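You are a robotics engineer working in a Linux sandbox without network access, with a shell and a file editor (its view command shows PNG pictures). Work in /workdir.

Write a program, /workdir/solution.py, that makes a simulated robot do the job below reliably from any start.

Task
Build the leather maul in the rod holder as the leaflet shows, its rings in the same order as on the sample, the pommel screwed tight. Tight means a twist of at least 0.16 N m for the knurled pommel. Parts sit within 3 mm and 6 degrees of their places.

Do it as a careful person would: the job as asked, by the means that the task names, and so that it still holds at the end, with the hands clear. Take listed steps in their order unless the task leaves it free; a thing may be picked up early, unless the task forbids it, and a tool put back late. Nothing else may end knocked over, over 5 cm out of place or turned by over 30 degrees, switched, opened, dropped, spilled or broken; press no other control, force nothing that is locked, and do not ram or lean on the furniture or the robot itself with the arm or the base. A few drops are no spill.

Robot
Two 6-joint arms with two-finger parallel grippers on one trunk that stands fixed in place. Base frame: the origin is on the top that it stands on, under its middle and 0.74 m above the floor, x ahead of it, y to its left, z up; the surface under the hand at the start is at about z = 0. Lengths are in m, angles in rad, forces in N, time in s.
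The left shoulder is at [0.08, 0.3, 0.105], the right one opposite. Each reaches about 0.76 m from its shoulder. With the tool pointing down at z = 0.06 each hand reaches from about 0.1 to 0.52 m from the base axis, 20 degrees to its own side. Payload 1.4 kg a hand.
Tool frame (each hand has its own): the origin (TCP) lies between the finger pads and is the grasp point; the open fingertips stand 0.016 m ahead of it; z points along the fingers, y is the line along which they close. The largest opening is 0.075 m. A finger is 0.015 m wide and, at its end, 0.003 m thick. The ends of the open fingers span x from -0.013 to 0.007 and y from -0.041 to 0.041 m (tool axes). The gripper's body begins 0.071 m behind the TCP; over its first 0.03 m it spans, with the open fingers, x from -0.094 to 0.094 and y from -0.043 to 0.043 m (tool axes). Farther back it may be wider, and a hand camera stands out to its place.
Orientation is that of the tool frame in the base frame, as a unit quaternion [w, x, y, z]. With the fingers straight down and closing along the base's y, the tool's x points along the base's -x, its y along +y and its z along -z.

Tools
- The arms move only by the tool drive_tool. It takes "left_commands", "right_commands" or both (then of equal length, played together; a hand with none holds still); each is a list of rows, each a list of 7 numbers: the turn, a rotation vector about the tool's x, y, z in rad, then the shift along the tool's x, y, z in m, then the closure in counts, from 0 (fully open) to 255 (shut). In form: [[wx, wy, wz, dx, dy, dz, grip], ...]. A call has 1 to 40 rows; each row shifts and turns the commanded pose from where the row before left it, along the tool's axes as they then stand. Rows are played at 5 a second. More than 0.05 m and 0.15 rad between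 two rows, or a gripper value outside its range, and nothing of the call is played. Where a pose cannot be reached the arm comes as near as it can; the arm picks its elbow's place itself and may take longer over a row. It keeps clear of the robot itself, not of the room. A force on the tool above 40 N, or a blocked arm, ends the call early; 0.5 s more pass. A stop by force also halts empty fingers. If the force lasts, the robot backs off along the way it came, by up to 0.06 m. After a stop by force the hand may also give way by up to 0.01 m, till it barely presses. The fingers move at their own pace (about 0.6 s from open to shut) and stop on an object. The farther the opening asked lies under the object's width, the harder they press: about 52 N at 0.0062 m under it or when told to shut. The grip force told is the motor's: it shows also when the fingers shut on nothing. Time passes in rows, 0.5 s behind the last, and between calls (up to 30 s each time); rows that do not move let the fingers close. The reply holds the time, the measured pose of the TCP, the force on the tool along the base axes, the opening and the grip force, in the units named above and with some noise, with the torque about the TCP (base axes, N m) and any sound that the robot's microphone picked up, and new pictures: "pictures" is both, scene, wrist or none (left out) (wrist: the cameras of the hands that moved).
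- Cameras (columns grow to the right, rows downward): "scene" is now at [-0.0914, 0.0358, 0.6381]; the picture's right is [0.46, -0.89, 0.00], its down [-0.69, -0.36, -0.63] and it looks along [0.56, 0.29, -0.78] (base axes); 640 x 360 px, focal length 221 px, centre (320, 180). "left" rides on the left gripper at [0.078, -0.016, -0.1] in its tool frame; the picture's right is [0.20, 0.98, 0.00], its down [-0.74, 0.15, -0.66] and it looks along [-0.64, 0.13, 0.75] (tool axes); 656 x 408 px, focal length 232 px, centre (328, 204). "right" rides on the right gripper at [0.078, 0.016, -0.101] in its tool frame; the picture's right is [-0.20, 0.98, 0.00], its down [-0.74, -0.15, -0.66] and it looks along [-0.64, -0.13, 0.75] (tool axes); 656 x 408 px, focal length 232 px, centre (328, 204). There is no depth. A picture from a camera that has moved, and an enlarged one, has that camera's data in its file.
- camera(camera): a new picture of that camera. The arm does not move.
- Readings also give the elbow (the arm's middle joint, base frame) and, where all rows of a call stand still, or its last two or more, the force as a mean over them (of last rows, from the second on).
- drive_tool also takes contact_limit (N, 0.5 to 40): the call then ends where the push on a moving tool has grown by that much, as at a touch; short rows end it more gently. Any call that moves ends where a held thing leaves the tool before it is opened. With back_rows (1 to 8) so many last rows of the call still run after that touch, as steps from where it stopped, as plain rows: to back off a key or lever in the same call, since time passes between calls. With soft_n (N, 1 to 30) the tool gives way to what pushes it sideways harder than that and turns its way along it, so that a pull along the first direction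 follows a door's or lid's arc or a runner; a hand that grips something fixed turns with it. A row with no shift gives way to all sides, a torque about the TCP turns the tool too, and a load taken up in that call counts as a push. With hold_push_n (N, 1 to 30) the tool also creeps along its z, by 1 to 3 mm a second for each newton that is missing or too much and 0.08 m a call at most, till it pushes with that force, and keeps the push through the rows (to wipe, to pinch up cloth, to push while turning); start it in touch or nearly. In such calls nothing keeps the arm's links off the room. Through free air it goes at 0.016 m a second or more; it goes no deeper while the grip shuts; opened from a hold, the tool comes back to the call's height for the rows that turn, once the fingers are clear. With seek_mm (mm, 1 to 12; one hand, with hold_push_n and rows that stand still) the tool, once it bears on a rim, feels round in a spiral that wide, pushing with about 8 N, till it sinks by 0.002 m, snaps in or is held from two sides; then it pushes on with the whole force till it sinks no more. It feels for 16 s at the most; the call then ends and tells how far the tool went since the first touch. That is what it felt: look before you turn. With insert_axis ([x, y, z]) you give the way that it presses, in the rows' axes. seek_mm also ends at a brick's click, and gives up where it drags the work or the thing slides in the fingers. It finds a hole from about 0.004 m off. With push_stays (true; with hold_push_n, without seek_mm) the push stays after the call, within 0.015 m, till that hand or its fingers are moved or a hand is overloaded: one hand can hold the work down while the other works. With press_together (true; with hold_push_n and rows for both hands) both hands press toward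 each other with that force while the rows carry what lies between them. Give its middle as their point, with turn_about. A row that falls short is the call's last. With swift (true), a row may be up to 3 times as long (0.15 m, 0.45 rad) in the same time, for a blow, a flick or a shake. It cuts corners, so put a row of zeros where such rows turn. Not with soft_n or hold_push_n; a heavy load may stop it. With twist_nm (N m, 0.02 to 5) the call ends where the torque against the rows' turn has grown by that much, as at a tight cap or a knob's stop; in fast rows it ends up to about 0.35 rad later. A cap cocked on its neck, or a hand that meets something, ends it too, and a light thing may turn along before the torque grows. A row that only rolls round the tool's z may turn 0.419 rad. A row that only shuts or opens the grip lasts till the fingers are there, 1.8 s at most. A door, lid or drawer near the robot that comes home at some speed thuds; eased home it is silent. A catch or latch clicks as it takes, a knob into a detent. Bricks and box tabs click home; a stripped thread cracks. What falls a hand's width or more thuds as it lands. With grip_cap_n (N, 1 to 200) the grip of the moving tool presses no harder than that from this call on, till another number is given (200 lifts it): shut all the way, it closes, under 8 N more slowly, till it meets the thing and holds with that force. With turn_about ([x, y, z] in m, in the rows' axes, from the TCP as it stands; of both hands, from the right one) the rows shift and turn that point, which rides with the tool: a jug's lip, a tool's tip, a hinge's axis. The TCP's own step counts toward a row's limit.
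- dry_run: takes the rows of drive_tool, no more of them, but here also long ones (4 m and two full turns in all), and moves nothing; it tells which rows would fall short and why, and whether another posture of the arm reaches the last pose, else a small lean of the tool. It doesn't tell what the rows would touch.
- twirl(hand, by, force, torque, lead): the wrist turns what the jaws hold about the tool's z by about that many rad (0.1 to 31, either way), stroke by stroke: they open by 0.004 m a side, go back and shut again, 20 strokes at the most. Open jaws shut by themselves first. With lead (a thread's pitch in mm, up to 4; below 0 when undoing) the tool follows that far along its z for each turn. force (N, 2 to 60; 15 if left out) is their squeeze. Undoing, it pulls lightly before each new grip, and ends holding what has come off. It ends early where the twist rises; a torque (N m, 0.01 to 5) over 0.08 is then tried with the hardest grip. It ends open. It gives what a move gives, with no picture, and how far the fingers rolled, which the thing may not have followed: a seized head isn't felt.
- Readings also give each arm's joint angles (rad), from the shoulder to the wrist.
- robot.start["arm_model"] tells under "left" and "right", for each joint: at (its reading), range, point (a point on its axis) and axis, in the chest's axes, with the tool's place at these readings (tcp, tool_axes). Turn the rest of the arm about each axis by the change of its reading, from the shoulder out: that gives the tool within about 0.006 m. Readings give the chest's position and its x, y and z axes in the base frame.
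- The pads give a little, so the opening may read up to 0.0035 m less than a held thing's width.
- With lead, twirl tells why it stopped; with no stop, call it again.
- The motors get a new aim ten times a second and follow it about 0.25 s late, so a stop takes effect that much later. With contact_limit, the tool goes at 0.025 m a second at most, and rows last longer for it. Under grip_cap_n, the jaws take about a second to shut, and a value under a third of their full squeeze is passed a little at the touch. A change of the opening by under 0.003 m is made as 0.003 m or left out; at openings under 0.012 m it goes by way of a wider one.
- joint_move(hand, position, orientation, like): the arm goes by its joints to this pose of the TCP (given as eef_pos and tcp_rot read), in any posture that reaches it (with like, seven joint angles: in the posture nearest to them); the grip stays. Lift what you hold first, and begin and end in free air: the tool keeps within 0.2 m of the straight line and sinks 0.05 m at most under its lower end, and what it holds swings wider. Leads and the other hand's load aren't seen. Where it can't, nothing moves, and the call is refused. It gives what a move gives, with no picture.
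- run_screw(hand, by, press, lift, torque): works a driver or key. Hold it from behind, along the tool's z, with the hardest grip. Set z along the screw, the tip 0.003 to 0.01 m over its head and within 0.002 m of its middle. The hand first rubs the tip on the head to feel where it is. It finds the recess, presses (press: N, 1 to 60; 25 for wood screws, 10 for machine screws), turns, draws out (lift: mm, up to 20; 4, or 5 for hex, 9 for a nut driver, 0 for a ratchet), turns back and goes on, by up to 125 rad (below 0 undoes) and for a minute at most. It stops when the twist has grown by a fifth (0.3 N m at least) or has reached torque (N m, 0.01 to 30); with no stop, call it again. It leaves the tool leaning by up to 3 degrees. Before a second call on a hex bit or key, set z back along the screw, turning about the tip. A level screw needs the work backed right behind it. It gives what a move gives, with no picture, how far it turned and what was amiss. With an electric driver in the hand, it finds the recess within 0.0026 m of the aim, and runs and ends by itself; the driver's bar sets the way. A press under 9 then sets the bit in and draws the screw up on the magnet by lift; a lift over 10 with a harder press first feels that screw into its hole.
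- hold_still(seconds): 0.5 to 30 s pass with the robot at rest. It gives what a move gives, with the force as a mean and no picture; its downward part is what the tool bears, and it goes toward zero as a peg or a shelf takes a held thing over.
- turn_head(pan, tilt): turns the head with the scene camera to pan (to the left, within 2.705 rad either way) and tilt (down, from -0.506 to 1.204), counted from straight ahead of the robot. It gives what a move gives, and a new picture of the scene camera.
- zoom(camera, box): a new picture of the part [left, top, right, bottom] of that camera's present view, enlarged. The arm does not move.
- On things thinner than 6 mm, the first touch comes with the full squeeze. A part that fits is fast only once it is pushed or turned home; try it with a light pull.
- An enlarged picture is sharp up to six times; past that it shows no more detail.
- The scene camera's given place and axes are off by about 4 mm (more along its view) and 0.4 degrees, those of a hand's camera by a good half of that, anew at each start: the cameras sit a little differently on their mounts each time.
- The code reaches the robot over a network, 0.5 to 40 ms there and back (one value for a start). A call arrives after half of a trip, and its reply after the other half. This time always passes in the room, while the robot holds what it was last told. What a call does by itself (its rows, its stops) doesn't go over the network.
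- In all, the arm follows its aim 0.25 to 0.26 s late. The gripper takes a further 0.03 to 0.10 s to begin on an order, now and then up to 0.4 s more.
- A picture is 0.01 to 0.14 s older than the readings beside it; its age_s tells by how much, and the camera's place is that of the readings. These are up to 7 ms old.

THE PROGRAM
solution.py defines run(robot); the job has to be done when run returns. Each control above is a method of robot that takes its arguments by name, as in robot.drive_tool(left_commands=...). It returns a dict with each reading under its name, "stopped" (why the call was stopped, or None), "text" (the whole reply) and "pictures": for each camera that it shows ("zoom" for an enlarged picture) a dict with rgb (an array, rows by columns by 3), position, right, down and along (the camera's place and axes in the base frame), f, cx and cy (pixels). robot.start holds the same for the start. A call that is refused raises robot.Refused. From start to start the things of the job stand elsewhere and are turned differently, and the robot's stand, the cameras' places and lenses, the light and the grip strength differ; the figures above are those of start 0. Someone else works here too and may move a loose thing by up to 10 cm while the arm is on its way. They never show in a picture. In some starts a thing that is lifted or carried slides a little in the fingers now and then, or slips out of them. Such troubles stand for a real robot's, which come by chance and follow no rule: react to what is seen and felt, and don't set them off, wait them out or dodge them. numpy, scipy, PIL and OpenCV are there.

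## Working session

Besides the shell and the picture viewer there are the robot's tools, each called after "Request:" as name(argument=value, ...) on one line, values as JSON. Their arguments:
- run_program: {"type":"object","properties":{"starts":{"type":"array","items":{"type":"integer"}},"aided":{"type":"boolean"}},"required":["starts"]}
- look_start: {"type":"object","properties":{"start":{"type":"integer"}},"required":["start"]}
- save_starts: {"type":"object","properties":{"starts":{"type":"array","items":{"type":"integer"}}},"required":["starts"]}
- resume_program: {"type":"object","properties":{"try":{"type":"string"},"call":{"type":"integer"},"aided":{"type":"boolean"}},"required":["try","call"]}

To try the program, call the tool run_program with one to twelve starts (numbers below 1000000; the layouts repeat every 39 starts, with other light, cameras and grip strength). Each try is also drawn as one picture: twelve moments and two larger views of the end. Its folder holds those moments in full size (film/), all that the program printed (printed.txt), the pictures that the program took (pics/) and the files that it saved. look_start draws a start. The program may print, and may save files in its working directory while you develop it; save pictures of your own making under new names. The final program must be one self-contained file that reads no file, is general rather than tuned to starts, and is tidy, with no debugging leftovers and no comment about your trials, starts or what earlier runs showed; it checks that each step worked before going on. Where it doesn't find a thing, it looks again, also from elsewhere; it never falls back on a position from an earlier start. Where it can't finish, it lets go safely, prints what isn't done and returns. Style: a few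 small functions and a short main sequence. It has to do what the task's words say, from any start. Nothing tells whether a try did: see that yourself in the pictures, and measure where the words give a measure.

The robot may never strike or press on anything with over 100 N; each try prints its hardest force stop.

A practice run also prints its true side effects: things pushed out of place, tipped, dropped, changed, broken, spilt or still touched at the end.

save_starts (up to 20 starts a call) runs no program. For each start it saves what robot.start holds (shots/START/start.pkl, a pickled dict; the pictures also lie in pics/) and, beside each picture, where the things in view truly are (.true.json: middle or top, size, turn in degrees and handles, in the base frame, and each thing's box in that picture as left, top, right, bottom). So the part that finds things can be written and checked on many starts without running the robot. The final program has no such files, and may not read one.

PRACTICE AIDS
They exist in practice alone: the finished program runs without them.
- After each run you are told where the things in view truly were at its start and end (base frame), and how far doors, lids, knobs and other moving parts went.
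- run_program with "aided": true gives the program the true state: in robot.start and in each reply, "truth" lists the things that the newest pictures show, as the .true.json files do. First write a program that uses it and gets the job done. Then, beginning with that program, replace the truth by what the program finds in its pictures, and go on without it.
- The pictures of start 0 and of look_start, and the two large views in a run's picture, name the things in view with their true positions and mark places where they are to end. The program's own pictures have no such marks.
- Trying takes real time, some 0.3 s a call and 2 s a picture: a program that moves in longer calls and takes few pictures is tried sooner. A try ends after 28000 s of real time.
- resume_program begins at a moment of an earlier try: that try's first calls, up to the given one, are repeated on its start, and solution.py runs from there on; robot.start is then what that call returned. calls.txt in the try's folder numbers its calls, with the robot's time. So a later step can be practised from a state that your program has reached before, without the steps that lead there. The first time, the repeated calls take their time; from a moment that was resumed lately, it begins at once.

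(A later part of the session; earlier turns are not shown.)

```bash
cd /workdir && cat src/30_arm.py src/50_bench.py
```

```text
# ---------------------------------------------------------------- the arms

JOINTS = [0, 1, 3, 4, 5, 6]
SQUARE = np.array([0, 0, 90, 90, 90, 0]) * DEG
PARKED = np.array([0, -38, 97, 6, 90, 80]) * DEG
TUCKED = np.array([0, -30, 105, 50, 90, 0]) * DEG
FRICTION = np.array([1.1, 1.2, 1.3, 2., 1.4, 1.3]) * DEG
STIFFNESS = np.array([80., 80., 80., 10., 10., 10.])
WIDEST = 75 * MM
LINK_BALLS = [[(60, 20, 40), (60, 55, 40), (78, 100, 48)],
              [(80, 160, 36), (80, 200, 32), (80, 240, 32), (80, 280, 34), (80, 320, 40), (80, 369, 56)],
              [(100, 415, 55), (150, 429, 44), (195, 429, 34), (235, 429, 32), (275, 429, 34)],
              [(325, 429, 42), (365, 405, 40), (360, 355, 40)],
              [(325, 355, 35)]]


class Arm:
    """One arm: its kinematics, how far its joints and its base stand from their readings, and what it was last told."""

    def __init__(self, robot, hand):
        self.robot, self.hand = robot, hand
        self.offsets, self.shift, self.doubt = np.zeros(6), np.zeros(3), np.diag([2 * DEG] * 6 + [.006, .006, 0]) ** 2
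        model, chest = robot.start["arm_model"][hand], robot.start["chest position"]
        self.zero, self.range, self.axes = (np.array(model[key])[JOINTS] for key in ("at", "range", "axis"))
        self.pivots = np.array(model["point"])[JOINTS] + chest
        self.tool = Pose(np.add(model["tcp"], chest), Rotation.from_matrix(np.transpose(model["tool_axes"])).as_matrix())
        self.pivots, self.axes, self.tool, self.zero = *self.joints(SQUARE), self.forward(SQUARE), SQUARE
        self.read(robot.start)
        self.told, self.opening, self.held, self.refuge = self.pose, WIDEST, None, None
        self.view = Picture(robot.start["pictures"][hand])
        self.mount = self.pose.inverse @ self.view.pose
        fingers, quality = fit(self.view, [Fingers(self.width)], self.pose, .003)
        self.mount_error = self.pose.inverse @ fingers.p * (quality > .6)
        self.bear(self.q)

    def links(self, q):
        """Turn and shift of each link from the square posture, for one posture or many."""
        R, t, turns, shifts = np.eye(3), self.shift, [], []
        for pivot, axis, change in zip(self.pivots, unit(self.axes), (q + self.offsets - self.zero).T):
            step = turn(change[..., None] * axis)
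            R, t = R @ step, t + (R @ (pivot - step @ pivot)[..., None])[..., 0]
            turns.append(R)
            shifts.append(t)
        return np.array(turns), np.array(shifts)

    def joints(self, q):
        R, t = self.links(q)
        return np.einsum("kij,kj->ki", R, self.pivots) + t, np.einsum("kij,kj->ki", R, self.axes)

    def forward(self, q):
        R, t = self.links(q)
        return Pose(t[-1], R[-1]) @ self.tool

    def reading(self, q):
        """The tool's pose as the robot reads it in a posture."""
        return self.forward(q - self.offsets) + -self.shift

    def hand_balls(self, opening, held=None):
        """Balls (x, y, z, radius) in the tool's frame round the fingers, the gripper, the camera and what is held."""
        balls = [(x, side * (opening / 2 / MM + r - 1), 16 - back, r) for side in (-1, 1)
                 for back, r in ((3, 3), (12, 4), (26, 7), (45, 11), (65, 14)) for x in np.linspace(8 - r, 1.5 * r - 8 - 1.15 * back, 3)]
        balls += [(x, y, -83, 20) for x in (-8, -45, -78) for y in (-25, 25)]
        balls += [(-44, 0, -120, 33), (-44, 0, -160, 33), (40, 0, -122, 15), (85, -16 * np.sign(self.pivots[0, 1]), -112, 22)]
        balls = np.array(balls) * MM
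        balls[:, 3] += .06 * norm(balls[:, :3])
        for solid in held.kind.shape if held else ():
            low, high, r = solid.z[0], solid.z[-1], solid.r.max()
            small = min(r, (high - low) / 2)
            points = circle(np.arange(10) * .63) * (r - small) + np.linspace(low + small, high - small, 10)[:, None] * UP
            balls = np.vstack([balls, np.c_[held.pose @ points, np.full(10, small)]])
        return balls

    def body(self, qs, opening, held=None):
        """Middles of balls round the whole arm for some postures, their radii, and the links that they ride on."""
        arm = [(k, x * MM, self.pivots[0, 1], z * MM, (r + 2 * k) * MM) for k, link in enumerate(LINK_BALLS) for x, z, r in link]
        hand = self.hand_balls(opening, held)
        balls = np.vstack([arm, np.c_[np.full(len(hand), 5), self.tool @ hand[:, :3], hand[:, 3]]])
        links = balls[:, 0].astype(int)
        R, t = self.links(np.atleast_2d(qs))
        return np.einsum("knij,kj->nki", R[links], balls[:, 1:4]) + t[links].swapaxes(0, 1), balls[:, 4], links

    def jacobian(self, q, point):
        pivots, axes = self.joints(q)
        return np.c_[np.cross(axes, point - pivots), axes].T

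    def solve(self, pose, spare=2 * DEG):
        """The posture for a pose of the tool, or None."""
        base, shoulder, elbow, bend = self.pivots[:4]
        centre = np.r_[self.pivots[5, :2], self.pivots[4, 2]]
        motion = (pose + -self.shift) @ self.tool.inverse
        wrist = motion @ centre - base
        heading = np.arctan2(wrist[1], wrist[0])
        pitch, side, roll = Rotation.from_matrix(turn(-UP * heading) @ motion.R).as_euler("YXZ")
        reach = base + wrist @ turn(UP * heading) - turn([0, pitch, 0]) @ (centre - bend) - shoulder
        upper, fore, reach = (v[0] + 1j * v[2] for v in (elbow - shoulder, bend - elbow, reach))
        cosine = (abs(reach) ** 2 - abs(upper) ** 2 - abs(fore) ** 2) / (2 * abs(upper * fore))
        if abs(cosine) > .98 or norm(wrist * FLAT) < .05:
            return None
        fold = np.angle(fore / upper) + np.arccos(cosine)
        swing = np.angle((upper + fore * np.exp(-1j * fold)) / reach)
        signs = np.sign(self.axes[range(6), [2, 1, 1, 1, 0, 2]])
        q = SQUARE - self.offsets + signs * [heading, swing, fold, pitch - swing - fold, side, roll]
        return q if (q > self.range[:, 0] + spare).all() and (q < self.range[:, 1] - spare).all() else None

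    def bearing(self, point):
        return np.arctan2(*(point - self.pivots[0])[1::-1])

    def read(self, reply):
        w, x, y, z = reply[self.hand + "_tcp_rot"]
        self.read_pose = Pose(np.array(reply[self.hand + "_eef_pos"]), Rotation.from_quat([x, y, z, w]).as_matrix())
        self.q = np.array(reply[self.hand + "_joint angles"])[JOINTS]
        self.mend = self.forward(self.q) @ self.reading(self.q).inverse
        self.pose, self.width, self.reply = self.mend @ self.read_pose, reply[self.hand + "_gripper_width"], reply

    def learn(self, seen, true):
        """Mends the kinematics by a level thing that is seen off its true place, and gives it as it is then seen."""
        from_tool, miss = self.pose.inverse @ seen, np.r_[true.p - seen.p, np.cross(seen.axis, true.axis)[:2]]
        slopes = np.c_[self.jacobian(self.q, seen.p), np.eye(6, 3)][:5]
        trust = np.linalg.inv(slopes @ self.doubt @ slopes.T + np.diag([.006, .006, .003, DEG, DEG]) ** 2)
        if miss @ trust @ miss < 30 and true.axis[2] > .999:
            gain = self.doubt @ slopes.T @ trust
            self.offsets, self.shift = np.split(np.r_[self.offsets, self.shift] + gain @ miss, [6])
            self.doubt -= gain @ slopes @ self.doubt
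            self.read(self.reply)
        return self.pose @ from_tool

    def bear(self, q):
        """Sets how far a command has to lead each joint, either way, before it moves with its load in this posture."""
        sag = self.jacobian(q, self.forward(q).p)[2] * (self.held.kind.weight if self.held else 0) / STIFFNESS
        self.lead = np.array([sag - FRICTION, sag + FRICTION])

    def allowed(self, pose, way_out):
        """Whether the robot keeps enough room to its own body at a pose, all round it and on the way out."""
        around = [Pose(pose.p + .012 * way, turn(np.cross(UP, way) * 2 * DEG) @ pose.R) for way in circle(np.arange(4) * np.pi / 2)]
        q = self.solve(pose + way_out)
        as_read = self.reading(q) @ self.forward(q).inverse
        poses = [self.told, *map(self.reading, np.linspace(self.q, q, 9)[1:]), *(as_read @ pose for pose in around)]
        rows = [[*turn_vector(step.R).tolist(), *step.p.tolist(), 0] for step in (a.inverse @ b for a, b in zip(poses, poses[1:]))]
        return "short" not in self.robot.dry_run(**{self.hand + "_commands": rows})["text"]

    def drive(self, poses, step=.045, **options):
        """Moves straight from pose to pose, as the robot reads them."""
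        rows = []
        for pose in poses:
            shift, spin = pose.p - self.told.p, turn_vector(self.told.R.T @ pose.R)
            count = int(max(norm(shift) / step, norm(spin) / min(3.1 * step + .06, .14))) + 1
            for k in range(count):
                row = np.r_[spin, shift @ self.told.R @ turn(spin * k / count)] / count
                rows.append([*row.tolist(), round(255 * (1 - self.opening / WIDEST))])
            self.told = pose
        for first in range(0, len(rows), 40):
            self.read(self.robot.drive_tool(**{self.hand + "_commands": rows[first:first + 40]}, **options))
            reason = self.reply["stopped"] or "out of reach" in self.reply["text"] and "a pose is out of reach"
            if reason and "blocked" in reason and first + 40 >= len(rows) and norm(self.told.p - self.read_pose.p) < .035:
                self.jump(self.told)
            elif reason:
                self.jump(self.read_pose)
                raise Stopped(reason)

    def sweep(self, start, goal):
        """Postures, a row apart, on the way that is straight in the joints."""
        R, t = (v[-1] for v in self.links(np.linspace(start, goal, 9)))
        reach = norm(np.diff(R @ self.tool.p + t, axis=0)).max() / .04
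        spin = norm(turn_vector(R[1:] @ R[:-1].transpose(0, 2, 1))).max() / .13
        return list(np.linspace(start, goal, int(8 * max(reach, spin)) + 2)[1:])

    def jump(self, pose):
        """A short move after which the commanded pose is known again."""
        q, self.told = np.insert(self.q, 2, 0).tolist(), self.read_pose
        orientation = np.roll(Rotation.from_matrix(pose.R).as_quat(), 1).tolist()
        self.read(self.robot.joint_move(hand=self.hand, position=pose.p.tolist(), orientation=orientation, like=q))
        self.told = pose

    def follow(self, qs, step=.045, **options):
        """Goes through postures closely: each joint's command leads by what its load and its friction take."""
        ways = (np.diff([self.q, *qs], axis=0) / (.1 * step)).clip(-1, 1)
        leads = self.lead.mean(0) + .7 * FRICTION * ways
        commands = np.array([*(qs + leads), qs[-1] + leads[-1], qs[-1] + self.lead.mean(0)])
        self.drive([self.reading(q) for q in commands.clip(*(self.range + [.01, -.01]).T)], **options)

    def glide(self, poses, step=.012, **options):
        """Follows straight lines from pose to pose."""
        path = [self.pose]
        for goal in poses:
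            start = path[-1]
            shift, spin = goal.p - start.p, turn_vector(goal.R @ start.R.T)
            shares = np.linspace(0, 1, int(max(norm(shift), .1 * norm(spin)) / step) + 2)[1:]
            path += [Pose(start.p + share * shift, turn(share * spin) @ start.R) for share in shares]
        qs = [self.solve(pose, -5 * DEG) for pose in path]
        if any(q is None for q in qs):
            raise Trouble("a pose is out of reach")
        self.follow(np.array(qs[1:]) + self.q - qs[0], step, **options)

    def nudge(self, goal, point, slack, tries=5, step=.008):
        """Brings a point of the tool to its place at the goal, in pulses that break the joints' friction."""
        for _ in range(tries):
            miss = np.r_[goal @ point - self.pose @ point, turn_vector(goal.R @ self.pose.R.T)] / slack
            change = fewest_joints(self.jacobian(self.q, self.pose @ point) / np.c_[slack], miss)
            if abs(miss).max() < 1 or not change.any():
                return
            start, way, middle = self.q, np.sign(change), self.lead.mean(0)
            lead = np.choose(way.astype(int) + 1, [self.lead[0], middle, self.lead[1]])
            push = change + lead + way * np.minimum(.6 * abs(change), abs(lead - middle) / 2)
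            ramp = np.linspace(lead, change + lead, int(norm(goal @ point - self.pose @ point) / step) + 2)[1:-1]
            self.drive([self.reading(start + q) for q in (*ramp, push, change + middle)])
            went = self.q - start
            stuck = way * np.clip(abs(change), .004, .01)
            self.lead += [way < 0, way > 0] * np.where(abs(went) < .0008, stuck, np.clip((change - went) / 2, -.006, .006))

    def press(self, way, force, seconds, **options):
        """Creeps one way until the tool bears with a force."""
        rows = [[0, 0, 0, 0, 0, 0, round(255 * (1 - self.opening / WIDEST))]] * round(5 * seconds)
        options.update({self.hand + "_commands": rows}, hold_push_n=force, insert_axis=(way @ self.pose.R).tolist())
        self.read(self.robot.drive_tool(**options))
        self.jump(self.read_pose)

    def jaws(self, opening, **options):
        self.opening = min(opening, WIDEST)
        self.drive([self.told], **options)

    def fingers(self):
        """The fingers, as a cover."""
        return [Fingers(self.width, (self.held.pose @ (UP * self.held.kind.waist))[1] if self.held else 0)], self.pose

    def balls(self, q):
        points, radii, _ = self.body(q, self.opening)
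        return Balls(points[0][radii > .012], radii[radii > .012])

    def mended(self, picture):
        """A picture from the hand's camera, with that camera in its true place."""
        picture.pose = self.mend @ picture.pose + self.pose.R @ -self.mount_error
        return picture

    def look(self, point, zoom):
        """An enlarged picture of a point."""
        self.view.pose = self.pose @ self.mount
        return self.mended(enlarge(self.robot, self.hand, self.view, self.view.project(point), zoom))


@dataclass(eq=False)
class Balls:
    """An arm's bulk."""
    middles: np.ndarray
    radii: np.ndarray

    def distance(self, points):
        return (distance.cdist(points.reshape(-1, 3), self.middles) - self.radii).min(1).reshape(points.shape[:-1])

    def hides(self, points, eye):
        return self.distance(np.linspace(points, eye + .06 * unit(points - eye), 40)).min(0) < -.005


def fewest_joints(jacobian, miss):
    """A change of few joints that mends most of the miss."""
    damping = (.03 if abs(miss[3:]).max() < 1 else .0005) * (jacobian ** 2).sum(0)
    used = np.array(list(itertools.product((0, 1), repeat=6)))
    parts = jacobian * used[:, None]
    changes = np.linalg.solve(parts.transpose(0, 2, 1) @ parts + np.diag(damping), (miss @ parts)[..., None])[..., 0]
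    costs = norm(miss - changes @ jacobian.T) ** 2 + (used * 1e-4 + changes ** 2) @ damping
    return changes[1:][costs[1:].argmin()]


def enlarge(robot, camera, view, pixel, zoom):
    half = view.size / zoom / 2
    middle = np.clip(pixel, half, view.size - half)
    return Picture(robot.zoom(camera=camera, box=np.r_[middle - half, middle + half].tolist())["pictures"]["zoom"])



# ---------------------------------------------------------------- what stands where, and ways round it

HOVER = .055


class Bench:
    """Both arms and all that is known to stand round them."""

    def __init__(self, robot):
        self.robot, self.arms = robot, [Arm(robot, hand) for hand in ("left", "right")]
        self.fixed, self.loose, self.built, self.empty, self.order = [], [], [], [], []
        self.setbacks, self.random, self.sightings = 0, np.random.default_rng(0), {}

    def whim(self):
        """A chance cost, so that a step that has failed is tried in another way."""
        return self.random.random() * min(self.setbacks, 3)

    @property
    def tall(self):
        return [thing for thing in self.fixed if thing.kind in (SAMPLE, LEAFLET)]

    def other(self, arm):
        return self.arms[arm is self.arms[0]]

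    def park(self):
        for arm in self.arms:
            self.travel(arm, PARKED)

    def add(self, kind):
        self.built.append(Thing(kind, next_seat(self)))
        self.setbacks = 0

    def survey(self):
        """Looks at the whole bench from the head, with the arms parked."""
        pictures = photograph(self.robot)
        self.wide, view = pictures[0], overhead(pictures)
        self.wood = np.median(view.rgb[550:700, 700:1000], (0, 1))
        scan = Scan(view, self.wood)
        if not self.order:
            self.top, self.fixed = find_top(scan), []
            self.blind(scan)
            fixtures = find_fixtures(scan, self.top)
            self.holder, self.sample, self.pedestal = fixtures[:3]
            self.fixed = [self.top, *fixtures, *find_room(self.top, self.holder), *MOUNTS]
            self.order = ring_order(self.robot, self.wide, self.wood, self.sample.pose)
        self.loose = []
        for thing in self.spot(scan, [kind for kind in (*PARTS, STAND) if self.missing(kind)]):
            self.loose += [thing] * bool(self.missing(thing.kind))

    def calibrate(self, arm):
        """Shows an arm the holder from two sides, so that it learns how far its readings are off."""
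        holder, things = self.holder, self.obstacles(arm, parked=True)
        aims = [pointing(arm.bearing(holder.middle) + yaw * DEG, lean * DEG) for yaw in (-20, 0, 20) for lean in (0, 15, 30, 45)]
        qs = [q for q in (arm.solve(Pose(holder.middle - R[:, 2] * .15, R), 10 * DEG) for R in aims) if q is not None]
        qs = [q for q in qs if self.gaps(arm, q, WIDEST, None, things).min() > .03 and self.gaps(arm, q, WIDEST, None, things)[:-1].min() > .05]
        for q in max(itertools.combinations(qs, 2), key=lambda pair: norm(pair[0] - pair[1]), default=qs):
            self.travel(arm, q)
            picture = arm.look(holder.middle, 1.4)
            guesses = [holder.pose + shift for shift in (0 * UP, *.022 * circle(np.arange(4) * np.pi / 2) @ arm.pose.R.T)]
            fits = [fit(picture, HOLDER.shape + SOCKET, guess, .012, .06, .05, [arm.fingers()]) for guess in guesses]
            arm.learn(certain(max(fits, key=lambda pair: pair[1]), HOLDER.name, .45), holder.pose)

    def look_around(self, kind):
        """Looks for a kind of part with the hands' cameras, and pauses after each view."""
        for (swing, roll), arm in itertools.product(((45, -90), (0, -90), (-45, 90), (0, 90), (-60, -90), (90, 90)), self.arms):
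            side = np.sign(arm.pivots[0, 1]) * DEG
            R = pointing(swing * side, 35 * DEG) @ turn(UP * roll * side)
            q = arm.solve(Pose(arm.pivots[0] * FLAT + .2 * circle(swing * side) + UP * .28, R))
            if self.gaps(arm, q, WIDEST, None, self.obstacles(arm, parked=True)).min() > .02:
                self.travel(arm, q)
                wide = Picture(self.robot.camera(camera=arm.hand)["pictures"][arm.hand])
                quarters = [enlarge(self.robot, arm.hand, wide, wide.size * k, 1.9) for k in np.ndindex(2, 2)]
                view = overhead([arm.mended(picture) for picture in (wide, *quarters)])
                spots = np.mgrid[0:.5:.01, -.7:.7:.01, 0:1].reshape(3, -1).T
                colours = sample(view.rgb.astype("f4"), view.project(spots[(self.top.distance(spots) < MM) & (ground(self.fixed, spots) == 0)]))
                scan = Scan(view, np.median(colours[colours.min(1) > 0], 0))
                for thing in self.spot(scan, [kind]):
                    if thing.quality > .5 and all(other.distance(thing.middle) > .025 for other in self.loose if other.kind is kind):
                        self.loose.append(thing)
                yield

    def blind(self, scan):
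        """Wipes what is not loose from a scan."""
        corners = self.top.corners[:4]
        scan.open &= scan.patch(np.vstack([corners, corners + [.3, 0, 0]]))
        for arm in self.arms:
            scan.wipe_arm(arm)
        for thing in MOUNTS + self.built + self.tall:
            scan.wipe(thing)

    def spot(self, scan, kinds):
        """The things of some kinds in a scan, the most certain first; less certain where a hand has found nothing."""
        self.blind(scan)
        seen = find_rod(scan, self.fixed) if ROD in kinds else []
        for thing in (Thing(Kind("boss", HOLDER.shape[1:]), self.holder.pose), self.pedestal, *seen):
            scan.wipe(thing)
        seen += find_round(scan, self.fixed, [kind for kind in kinds if kind is not ROD])
        for thing in seen:
            thing.quality -= .2 * sum(norm(thing.middle - place) < .015 for place in self.empty)
            thing.quality *= self.top.distance(thing.middle * FLAT) < MM
        return sorted((thing for thing in seen if thing.quality > .3), key=lambda thing: -thing.quality)

    def missing(self, kind):
        return kind.count - sum(thing.kind is kind for thing in self.loose + self.built)

    def gaps(self, arm, qs, opening, held, things):
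        """For some postures, how far the arm stays from each thing, and last from itself."""
        points, radii, links = arm.body(qs, opening, held)
        gaps = [(thing.distance(points[:, links > 0]) - radii[links > 0]).min(1) for thing in things]
        near, far = links < 2, links > 2
        own = norm(points[:, near, None] - points[:, None, far]) - radii[near, None] - radii[far]
        wrist = ((points[:, links == 4][:, 0] - arm.pivots[0]) * circle((np.atleast_2d(qs)[:, 0]) * arm.axes[0, 2])).sum(1)
        return np.array(gaps + [np.minimum(own.min((1, 2)) + .005, wrist - .055)])

    def obstacles(self, arm, parked=False):
        """All that an arm must keep off, with the other arm as it stands or as it would be parked."""
        other = self.other(arm)
        return self.fixed + self.loose + self.built + [other.balls(PARKED if parked else other.q)]

    def clear(self, arm, start, goal, things):
        """Whether the way that is straight in the joints keeps a margin, which may shrink toward its ends."""
        along = np.linspace(0, span(start, goal), int(span(start, goal) / .02) + 2)
        gaps = self.gaps(arm, np.linspace(start, goal, len(along)), max(arm.opening, arm.width), arm.held, things)
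        ramps = np.minimum(gaps[:, :1] + .12 * along, gaps[:, -1:] + .12 * along[::-1])
        return (gaps >= np.minimum(ramps - .003, .025)).all()

    def route(self, arm, goal, things):
        """Postures that lead to a goal: straight, or by way of one or two others."""
        if self.clear(arm, arm.q, goal, things):
            return [goal]
        shares, pulls, spreads = self.random.random((3, 300, 1))
        qs = arm.q + shares * (goal - arm.q)
        qs[:, 1:] += (2 * pulls - .7).clip(0, 1) * (TUCKED - qs)[:, 1:]
        qs += spreads * self.random.normal(size=qs.shape) * [.45, .5, .5, .5, .4, .5]
        qs = qs.clip(arm.range[:, 0] + .06, arm.range[:, 1] - .06)
        qs = np.vstack([arm.q, goal, PARKED, qs[self.gaps(arm, qs, max(arm.opening, arm.width), arm.held, things).min(0) > .028]])
        clear = cache(lambda i, j: i == j or self.clear(arm, qs[i], qs[j], things))
        lengths = span(arm.q, qs)[:, None] + span(qs[:, None], qs) + span(qs, goal) - .08 * np.eye(len(qs))
        for i, j in zip(*np.unravel_index(np.argsort(lengths, None), lengths.shape)):
            if clear(0, i) and clear(j, 1) and clear(i, j):
                return [qs[i], qs[j], goal]
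            if clear.cache_info().misses > 1500:
                return None

    def travel(self, arm, goal):
        """Moves an arm to a posture; the other one gives way if need be."""
        if goal is None:
            raise Trouble("a pose is out of reach")
        if span(arm.q, goal) < .025:
            return
        things = self.obstacles(arm)
        crowded = self.gaps(arm, goal, WIDEST, arm.held, things[-1:])[0, 0] < .05 and span(self.other(arm).q, PARKED) > .025
        way = None if crowded else self.route(arm, goal, things)
        for mover in (self.other(arm), arm):
            if way is None and goal is not PARKED:
                self.travel(mover, PARKED)
                way = self.route(arm, goal, self.obstacles(arm))
        if way is None:
            raise Trouble(f"the {arm.hand} arm has no free way")
        arm.bear(goal)
        arm.refuge = None
        arm.follow([q for a, b in zip([arm.q] + way, way) if span(a, b) for q in arm.sweep(a, b)])

    def reaches(self, arm, place, hold, lifts, things, step=15):
        """The tool's poses round a place's axis at which it holds a thing there, with their costs, the best first."""
        poses = [place @ spin @ hold.pose.inverse for spin in headings(0, 360, step)]
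        ways = [(pose, [pose + UP * lift for lift in lifts] + [pose + standoff(hold.kind, pose)]) for pose in poses]
        found = [(pose, [arm.solve(stop, 4 * DEG) for stop in way]) for pose, way in ways if arm.solve(way[0]) is not None]
        found = [(pose, qs) for pose, qs in found if all(q is not None for q in qs)]
        if not found:
            return []
        qs = np.array([qs for _, qs in found])
        gaps = self.gaps(arm, qs.reshape(-1, 6), gape(hold.kind), None, things).reshape(-1, *qs.shape[:2]).min(2)
        below = [isinstance(thing, Thing) and thing.corners[:, 2].max() < place.p[2] + .002 for thing in things] + [False]
        room = gaps[~np.array(below)].min(0)
        strain = (((qs - arm.range.mean(1)) / np.ptp(arm.range, axis=1) * 2) ** 4)[..., 1:].sum(2).max(1)
        costs = strain + 2 * (1 - room / .02).clip(0) ** 2 + .2 * abs(qs[:, 0, 5])
        return sorted(((cost, pose) for cost, (pose, _), gap in zip(costs, found, gaps.min(0)) if gap > 0), key=lambda pair: pair[0])


def gape(kind):
    return min(2 * kind.waist + .026, WIDEST)


def standoff(kind, pose):
    """The way back from a pose at which the fingers are round a part."""
    return -pose.axis * .07 if kind is ROD else UP * HOVER


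def span(a, b):
    """About how far the hand goes between two postures."""
    return norm((b - a) * [.45, .45, .35, .25, .2, .12])
```

```bash
cd /workdir && cat src/40_survey.py
```

```text
# ---------------------------------------------------------------- finding things on the bench

LEVEL = .015
PEG = .0105


def overhead(pictures):
    """A view straight down, a pixel to the mm, pieced from a wide picture and enlargements of it."""
    eye, size = pictures[0].pose.p, (1700, 800)
    view = dict(position=eye, right=[0, -1, 0], down=[-1, 0, 0], along=[0, 0, -1],
                f=(eye[2] - LEVEL) / MM, cx=(.85 - eye[1]) / MM, cy=(.75 - eye[0]) / MM)
    axes = np.transpose([view["right"], view["down"], view["along"]])

    def lens(f, cx, cy):
        return np.array([[f, 0, cx - .5], [0, f, cy - .5], [0, 0, 1]])

    def laid_flat(picture):
        warp = lens(picture.f, *picture.centre) @ picture.pose.R.T @ axes @ np.linalg.inv(lens(view["f"], view["cx"], view["cy"]))
        margin = np.minimum.outer(*(np.bartlett(n) * n for n in picture.size[::-1]))
        layer = cv2.warpPerspective(np.dstack([picture.rgb, margin]).astype("f4"), warp, size, flags=cv2.INTER_LINEAR | cv2.WARP_INVERSE_MAP)
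        layer[np.add.outer(warp[2, 1] * np.arange(size[1]), warp[2, 0] * np.arange(size[0])) < -warp[2, 2]] = 0
        return layer[..., :3], np.maximum(layer[..., 3:] - 4, 0)

    wide, weight = laid_flat(pictures[0])
    total, weight[:] = wide * 1e-3, 1e-3
    for rgb, margin in map(laid_flat, pictures[1:]):
        shown = margin[..., 0] > 0
        total[shown] += rgb[shown] * margin[shown] * wide[shown].sum(0) / (rgb[shown].sum(0) + 1)
        weight += margin
    return Picture(dict(view, rgb=total / weight))


def tint(rgb, wood):
    """Colour against the wood's, as logarithms: red to green, green to blue, and a third of the lightness."""
    return np.log((rgb + 8) / (wood + 8)) @ np.float32([[1, 0, 0], [-1, 1, 1 / 3], [0, -1, 0]])


class Scan:
    """The edges and colours in an overhead view, from which each thing is wiped once it is found."""

    def __init__(self, view, wood):
        self.edges = [(view.grain(1) * np.exp(-k * np.pi / 4 * 1j)).real.clip(0).astype("f4") for k in range(8)]
        self.view, self.colours = view, tint(cv2.blur(view.rgb.astype("f4"), (3, 3)), wood).astype("f4")
        self.open, self.covers = (view.rgb.max(2) > 0).astype("u1"), []

    def patch(self, points):
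        hull = cv2.convexHull(self.view.project(points).clip(-1e4, 1e4).astype("i4"))
        return cv2.fillConvexPoly(np.zeros_like(self.open), hull, 1)

    def wipe(self, thing):
        self.covers.append((thing.kind.shape, thing.pose))
        for solid in thing.kind.shape:
            self.open[cv2.dilate(self.patch(thing.pose @ solid.corners()), np.ones((5, 5))) > 0] = 0

    def wipe_arm(self, arm):
        points, radii, _ = arm.body(arm.q, arm.opening)
        for point, radius in zip(points[0], radii):
            if point[2] < self.view.pose.p[2] - .1:
                self.open[self.patch(point + .9 * radius * circle(np.arange(16) * .39)) > 0] = 0

    def areas(self, mask):
        """The pixels of a mask's two largest areas."""
        mask = cv2.morphologyEx(mask * self.open, cv2.MORPH_OPEN, np.ones((9, 9)))
        labels = ndimage.label(cv2.dilate(mask, np.ones((25, 25))))[0] * mask
        return [np.argwhere(labels == k)[:, ::-1] for k in np.argsort(-np.bincount(labels[labels > 0], minlength=3))[:2]]

    def search(self, kind, attitudes, step=.004):
        """Poses all over the bench at which a kind's outline lies on edges of its colour, with their scores, the best first."""
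        tinted = (kind.off_colour(self.colours) < .12).astype("u1") if kind.tints else self.open
        mask = self.open * cv2.dilate(cv2.erode(tinted, np.ones((2, 2))), np.ones((8, 8)))
        edges = np.array([cv2.dilate(way * mask, cv2.getStructuringElement(cv2.MORPH_ELLIPSE, (5, 5))) for way in self.edges])
        cells, offsets = np.mgrid[.05:.7:.2, -.7:.8:.2].transpose(1, 2, 0), np.arange(-.1, .0999, step)
        scores = np.zeros((len(attitudes), cells.shape[0], len(offsets), cells.shape[1], len(offsets)))
        for k, i, j in np.ndindex(len(attitudes), *cells.shape[:2]):
            pose = attitudes[k] + np.r_[cells[i, j], 0]
            points, along = outline(self.view, kind.shape, pose, (), border=-200)
            pixels = self.view.project((pose @ points)[:, None] + offsets[:, None] * FLAT).clip(0, self.view.size - 1).astype(int)
            ways = np.round(np.arctan2(along[:, 1], along[:, 0]) * 8 / np.pi).astype(int) % 8
            scores[k, i, :, j] = edges[ways[:, None, None], pixels[:, :, None, 1], pixels[:, None, :, 0]].sum(0) / max(len(ways), 50)
        scores = scores.reshape(len(attitudes), len(cells) * len(offsets), -1)
        best = cv2.GaussianBlur(scores.max(0), (3, 3), .5)
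        spots = np.argwhere(best == ndimage.maximum_filter(best, 7))
        return [(best[i, j], attitudes[scores[:, i, j].argmax()] + np.r_[cells[0, 0] - .1 + [i * step, j * step], 0])
                for i, j in spots[np.argsort(-best[tuple(spots.T)])[:kind.count + 4]]]

    def fixture(self, kind, guesses, spin, shift=.004):
        """The best match for a thing that stands flat on the bench."""
        pose, quality = max((fit(self.view, kind.shape, pose, shift * FLAT, 0, spin) for pose in guesses), key=lambda pair: pair[1])
        if quality < .2:
            raise Trouble(f"the {kind.name} is not in sight")
        return Thing(kind, pose, quality=quality)


def headings(first, last, step, pose=Pose(np.zeros(3))):
    return [pose.turned(turn(UP * yaw * DEG), np.zeros(3)) for yaw in range(first, last, step)]


def box(name, low, high):
    low, high = np.array(low), np.array(high)
    return Thing(Kind(name, [Slab(*(high - low) / MM)]), Pose(np.r_[(low + high)[:2] / 2, low[2]]))


def find_top(scan):
    """The wooden top, from its far left corner."""
    wooden = cv2.erode((norm(scan.colours * [1, 1, .3]) < .08).astype("u1"), np.ones((5, 5)))
    corner = scan.view.spot(np.array([np.argmax(wooden.mean(0) > .12), np.argmax(wooden.mean(1) > .05)]) - 2, 0)
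    return box("bench", corner - [.9, 1.16, .1], corner)


def find_leaflet(scan, top):
    paper = (scan.colours[..., 2] > 0) & (scan.colours[..., 1] < -.07)
    pixels = scan.areas(cv2.dilate(paper * scan.patch(top.corners), np.ones((5, 5))))[0]
    if len(pixels) < 20000:
        raise Trouble("the leaflet is not in sight")
    left, right = (scan.view.spot(pixels[(pixels @ [side, 2]).argmax()] - [2 * side, 2], 0) for side in (-1, 1))
    R = align(np.array([0., 1., 0.]), left - right) @ turn([0, -60 * DEG, 0])
    return Thing(LEAFLET, Pose((left + right) / 2 + R[:, 0] * .152, R))


def find_mats(scan):
    for pixels in scan.areas(norm((scan.colours - [.025, -.06, -.11]) * [1, 1.2, .5]) < .055):
        if len(pixels) > 10000:
            middle = scan.view.spot((pixels.min(0) + pixels.max(0)) / 2, MAT.height) * FLAT
            guesses = [pose + middle + shift for pose in headings(-4, 5, 4) for shift in .014 * circle(np.arange(4) * np.pi / 2)]
            yield scan.fixture(MAT, guesses, .03, .01)


def find_fixtures(scan, top):
    leaflet = find_leaflet(scan, top)
    scan.wipe(leaflet)
    holder = scan.fixture(HOLDER, [pose for _, pose in scan.search(HOLDER, headings(-45, 45, 15))], .06)
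    socket = scan.fixture(Kind("socket", SOCKET), [holder.pose @ pose for pose in headings(0, 60, 30)], .02, .001)
    holder.pose.R = holder.pose.R @ turn(UP * np.pi / 2 * (np.cos(6 * turn_vector(holder.pose.R.T @ socket.pose.R)[2]) < 0))
    sample = scan.fixture(SAMPLE, [pose for _, pose in scan.search(SAMPLE, headings(0, 1, 1))], 0, .012)
    scan.wipe(sample)
    pedestal = scan.fixture(PEDESTAL, [pose + sample.pose.p for pose in headings(-45, 45, 15)], .1)
    return [holder, sample, pedestal, leaflet, *find_mats(scan)]


def ground(fixed, points):
    """The height of the bench, or of a mat or a plate, under some points."""
    return np.max([thing.kind.shape[0].height * MM * (thing.distance(points * FLAT + UP * MM) < 0)
                   for thing in fixed if thing.kind in (MAT, HOLDER, PEDESTAL)], 0)


def resting(fixed, kind, place):
    """How a round thing can rest at a place: flat, or leaning on an edge."""
    around, radius = circle(np.arange(36) * np.pi / 18), kind.shape[0].r[0]
    heights = ground(fixed, place + radius * around)
    step, share = heights.max(), np.mean(heights > 0)
    levels = [step] * int(share > .35) + [0] * int(share < .25)
    poses = [Pose(place * FLAT + UP * (level + PEG * (kind is WASHER))) for level in levels]
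    if 0 < share < .75:
        slope = np.arcsin(min(step / radius / (1 + max(np.cos(np.pi * share), 0)), .7))
        poses.append(Pose(place * FLAT + UP * radius * np.sin(slope), turn(np.cross(unit(heights @ around), UP) * slope)))
    return poses


def settle(scan, fixed, kind, guess):
    """Fits a part where a search has seen it, resting on whatever is there."""
    view, rim, fits = scan.view, UP * min(kind.height, .015), []
    pixel = view.project(guess @ rim)
    for pose in resting(fixed, kind, guess.p):
        pose += view.spot(pixel, (pose @ rim)[2]) - pose @ rim
        fits.append(fit(view, kind.shape, pose, .003 * FLAT, .12 * (pose.axis[2] < 1)))
    if max(quality for _, quality in fits) < .6:
        fits.append(fit(view, kind.shape, guess, .003 * FLAT, .15))
    pose, quality = max(fits, key=lambda pair: pair[1] + .05 * (pair[0].axis[2] == 1) - (pair[0].axis[2] < .75))
    face = pose @ (rim + circle(np.arange(24) * .26) * kind.radius * .8)
    colour = np.median(sample(scan.colours, view.project(face)), 0)
    return Thing(kind, pose, colour, quality - max(kind.off_colour(colour) - .07, 0) * 2)


def find_round(scan, fixed, wanted):
    """The round things that lie flat or lean on an edge."""
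    attitudes = [Pose(UP * .007)] + headings(0, 360, 90, Pose(UP * .007, turn([.42, 0, 0])))
    hits = [(score, kind, pose) for kind in wanted for score, pose in scan.search(kind, attitudes)]
    found = []
    for part in sorted((settle(scan, fixed, kind, pose) for score, kind, pose in hits if score > .42), key=lambda part: -part.quality):
        pixel = scan.view.project(part.middle)
        if part.quality > .33 and all(norm(scan.view.project(other.middle) - pixel) > 22 for other in found):
            found.append(part)
    return found


def lying(step):
    """Attitudes of the rod as it lies on its flange and its tip."""
    R = turn([0, np.pi / 2 + np.arctan2(.026 - .005, .226 - .015), 0])
    return headings(0, 360, step, Pose(-UP * (R @ [.026, 0, .015])[2], R))


def lying_rods(scan, fixed):
    """Matches for the rod as it lies on the bench or across the pedestal."""
    head = Kind("head", ROD.shape[1:2] + [Solid([(5, 15), (5, 70)])], STEEL)
    across = headings(0, 360, 10, Pose(UP * (PEDESTAL.height + ROD.waist), turn([0, np.pi / 2, 0])))
    for attitudes in (lying(10), across):
        guesses = [pose for _, pose in scan.search(head, attitudes) if scan.view.shows(scan.view.project(pose.p), 30)]
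        for guess, spin in itertools.product(guesses, headings(0, 60, 30)):
            pose, quality = fit(scan.view, ROD.shape, guess @ spin, .003, .06, .15, scan.covers)
            if attitudes is not across:
                yield pose, quality
            elif ground(fixed, pose @ (UP * ROD.height * .4)) == PEDESTAL.height:
                yield pose, quality + .05


def find_rod(scan, fixed):
    """The rod, standing or else lying."""
    view, fits = scan.view, []
    for _, pose in scan.search(ROD, [Pose(UP * .004)])[:3]:
        foot = view.spot(view.project(pose.p), ground(fixed, pose.p + .01 * circle(np.arange(6))).max())
        fits += [fit(view, ROD.shape, spin + foot, .003 * FLAT, .005, .1) for spin in headings(0, 60, 30)]
    if max(quality for _, quality in fits) < .5:
        fits += lying_rods(scan, fixed)
    pose, quality = max(fits, key=lambda pair: pair[1])
    return [Thing(ROD, pose, quality=quality)] * (quality > .3)


def photograph(robot):
    """A wide picture of the bench and enlargements of all its parts."""
    wide = Picture(robot.turn_head(pan=0., tilt=1.)["pictures"]["scene"])
    spots = np.array([(x, y, 0) for x in (.15, .46) for y in (.52, .175, -.175, -.52)])
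    return [wide] + [enlarge(robot, "scene", wide, wide.project(spot), (wide.pose.inverse @ spot)[2] * 1050 / wide.f) for spot in spots]


def find_room(top, holder):
    """The walls at the bench's far and left edges, and the shelf that overhangs its right side."""
    (x, y, _), (front, middle, _) = top.corners.max(0), holder.pose.p
    return [box("back wall", (x + .01, -2, 0), (2, 2, 2)), box("left wall", (-1, y, 0), (2, 2, 2)),
            box("shelf", (front + .165, -2, .39), (2, middle - .22, 1))]


def leather(colour):
    return min(LEATHERS, key=lambda name: unlike(colour, LEATHERS[name]))


def band_colour(picture, wood, pose, height):
    """The colour of a stack of rings at some height."""
    eye = pose.inverse @ picture.pose.p
    points = circle(np.arctan2(eye[1], eye[0]) + np.linspace(-.7, .7, 15)) * RING.radius + UP * height
    return np.median(tint(sample(picture.rgb.astype("f4"), picture.project(pose @ points)), wood), 0)


def exposure(picture, wide):
    """How much brighter an enlargement is than the picture that it is cut from."""
    pixels = np.mgrid[.1:.9:20j, .1:.9:20j].reshape(2, -1).T * picture.size
    points = picture.pose @ np.c_[pixels - picture.centre, np.full(len(pixels), picture.f)]
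    return np.mean(sample(picture.rgb.astype("f4"), pixels), 0) / np.mean(sample(wide.rgb.astype("f4"), wide.project(points)), 0)


def ring_order(robot, wide, wood, pose):
    """The leathers of the sample's rings, from the bottom up."""
    picture = enlarge(robot, "scene", wide, wide.project(pose @ (UP * .17)), min(1200 / wide.f, 6))
    pose = certain(fit(picture, SAMPLE.shape, pose, leeway((pose.p - wide.pose.p) * FLAT, .012, .003) * FLAT), SAMPLE.name, .42)
    heights = SAMPLE.shape[2].z[0] + (np.arange(RING.count) + .5) * RING.height
    return [leather(band_colour(picture, wood * exposure(picture, wide), pose, height)) for height in heights]
```

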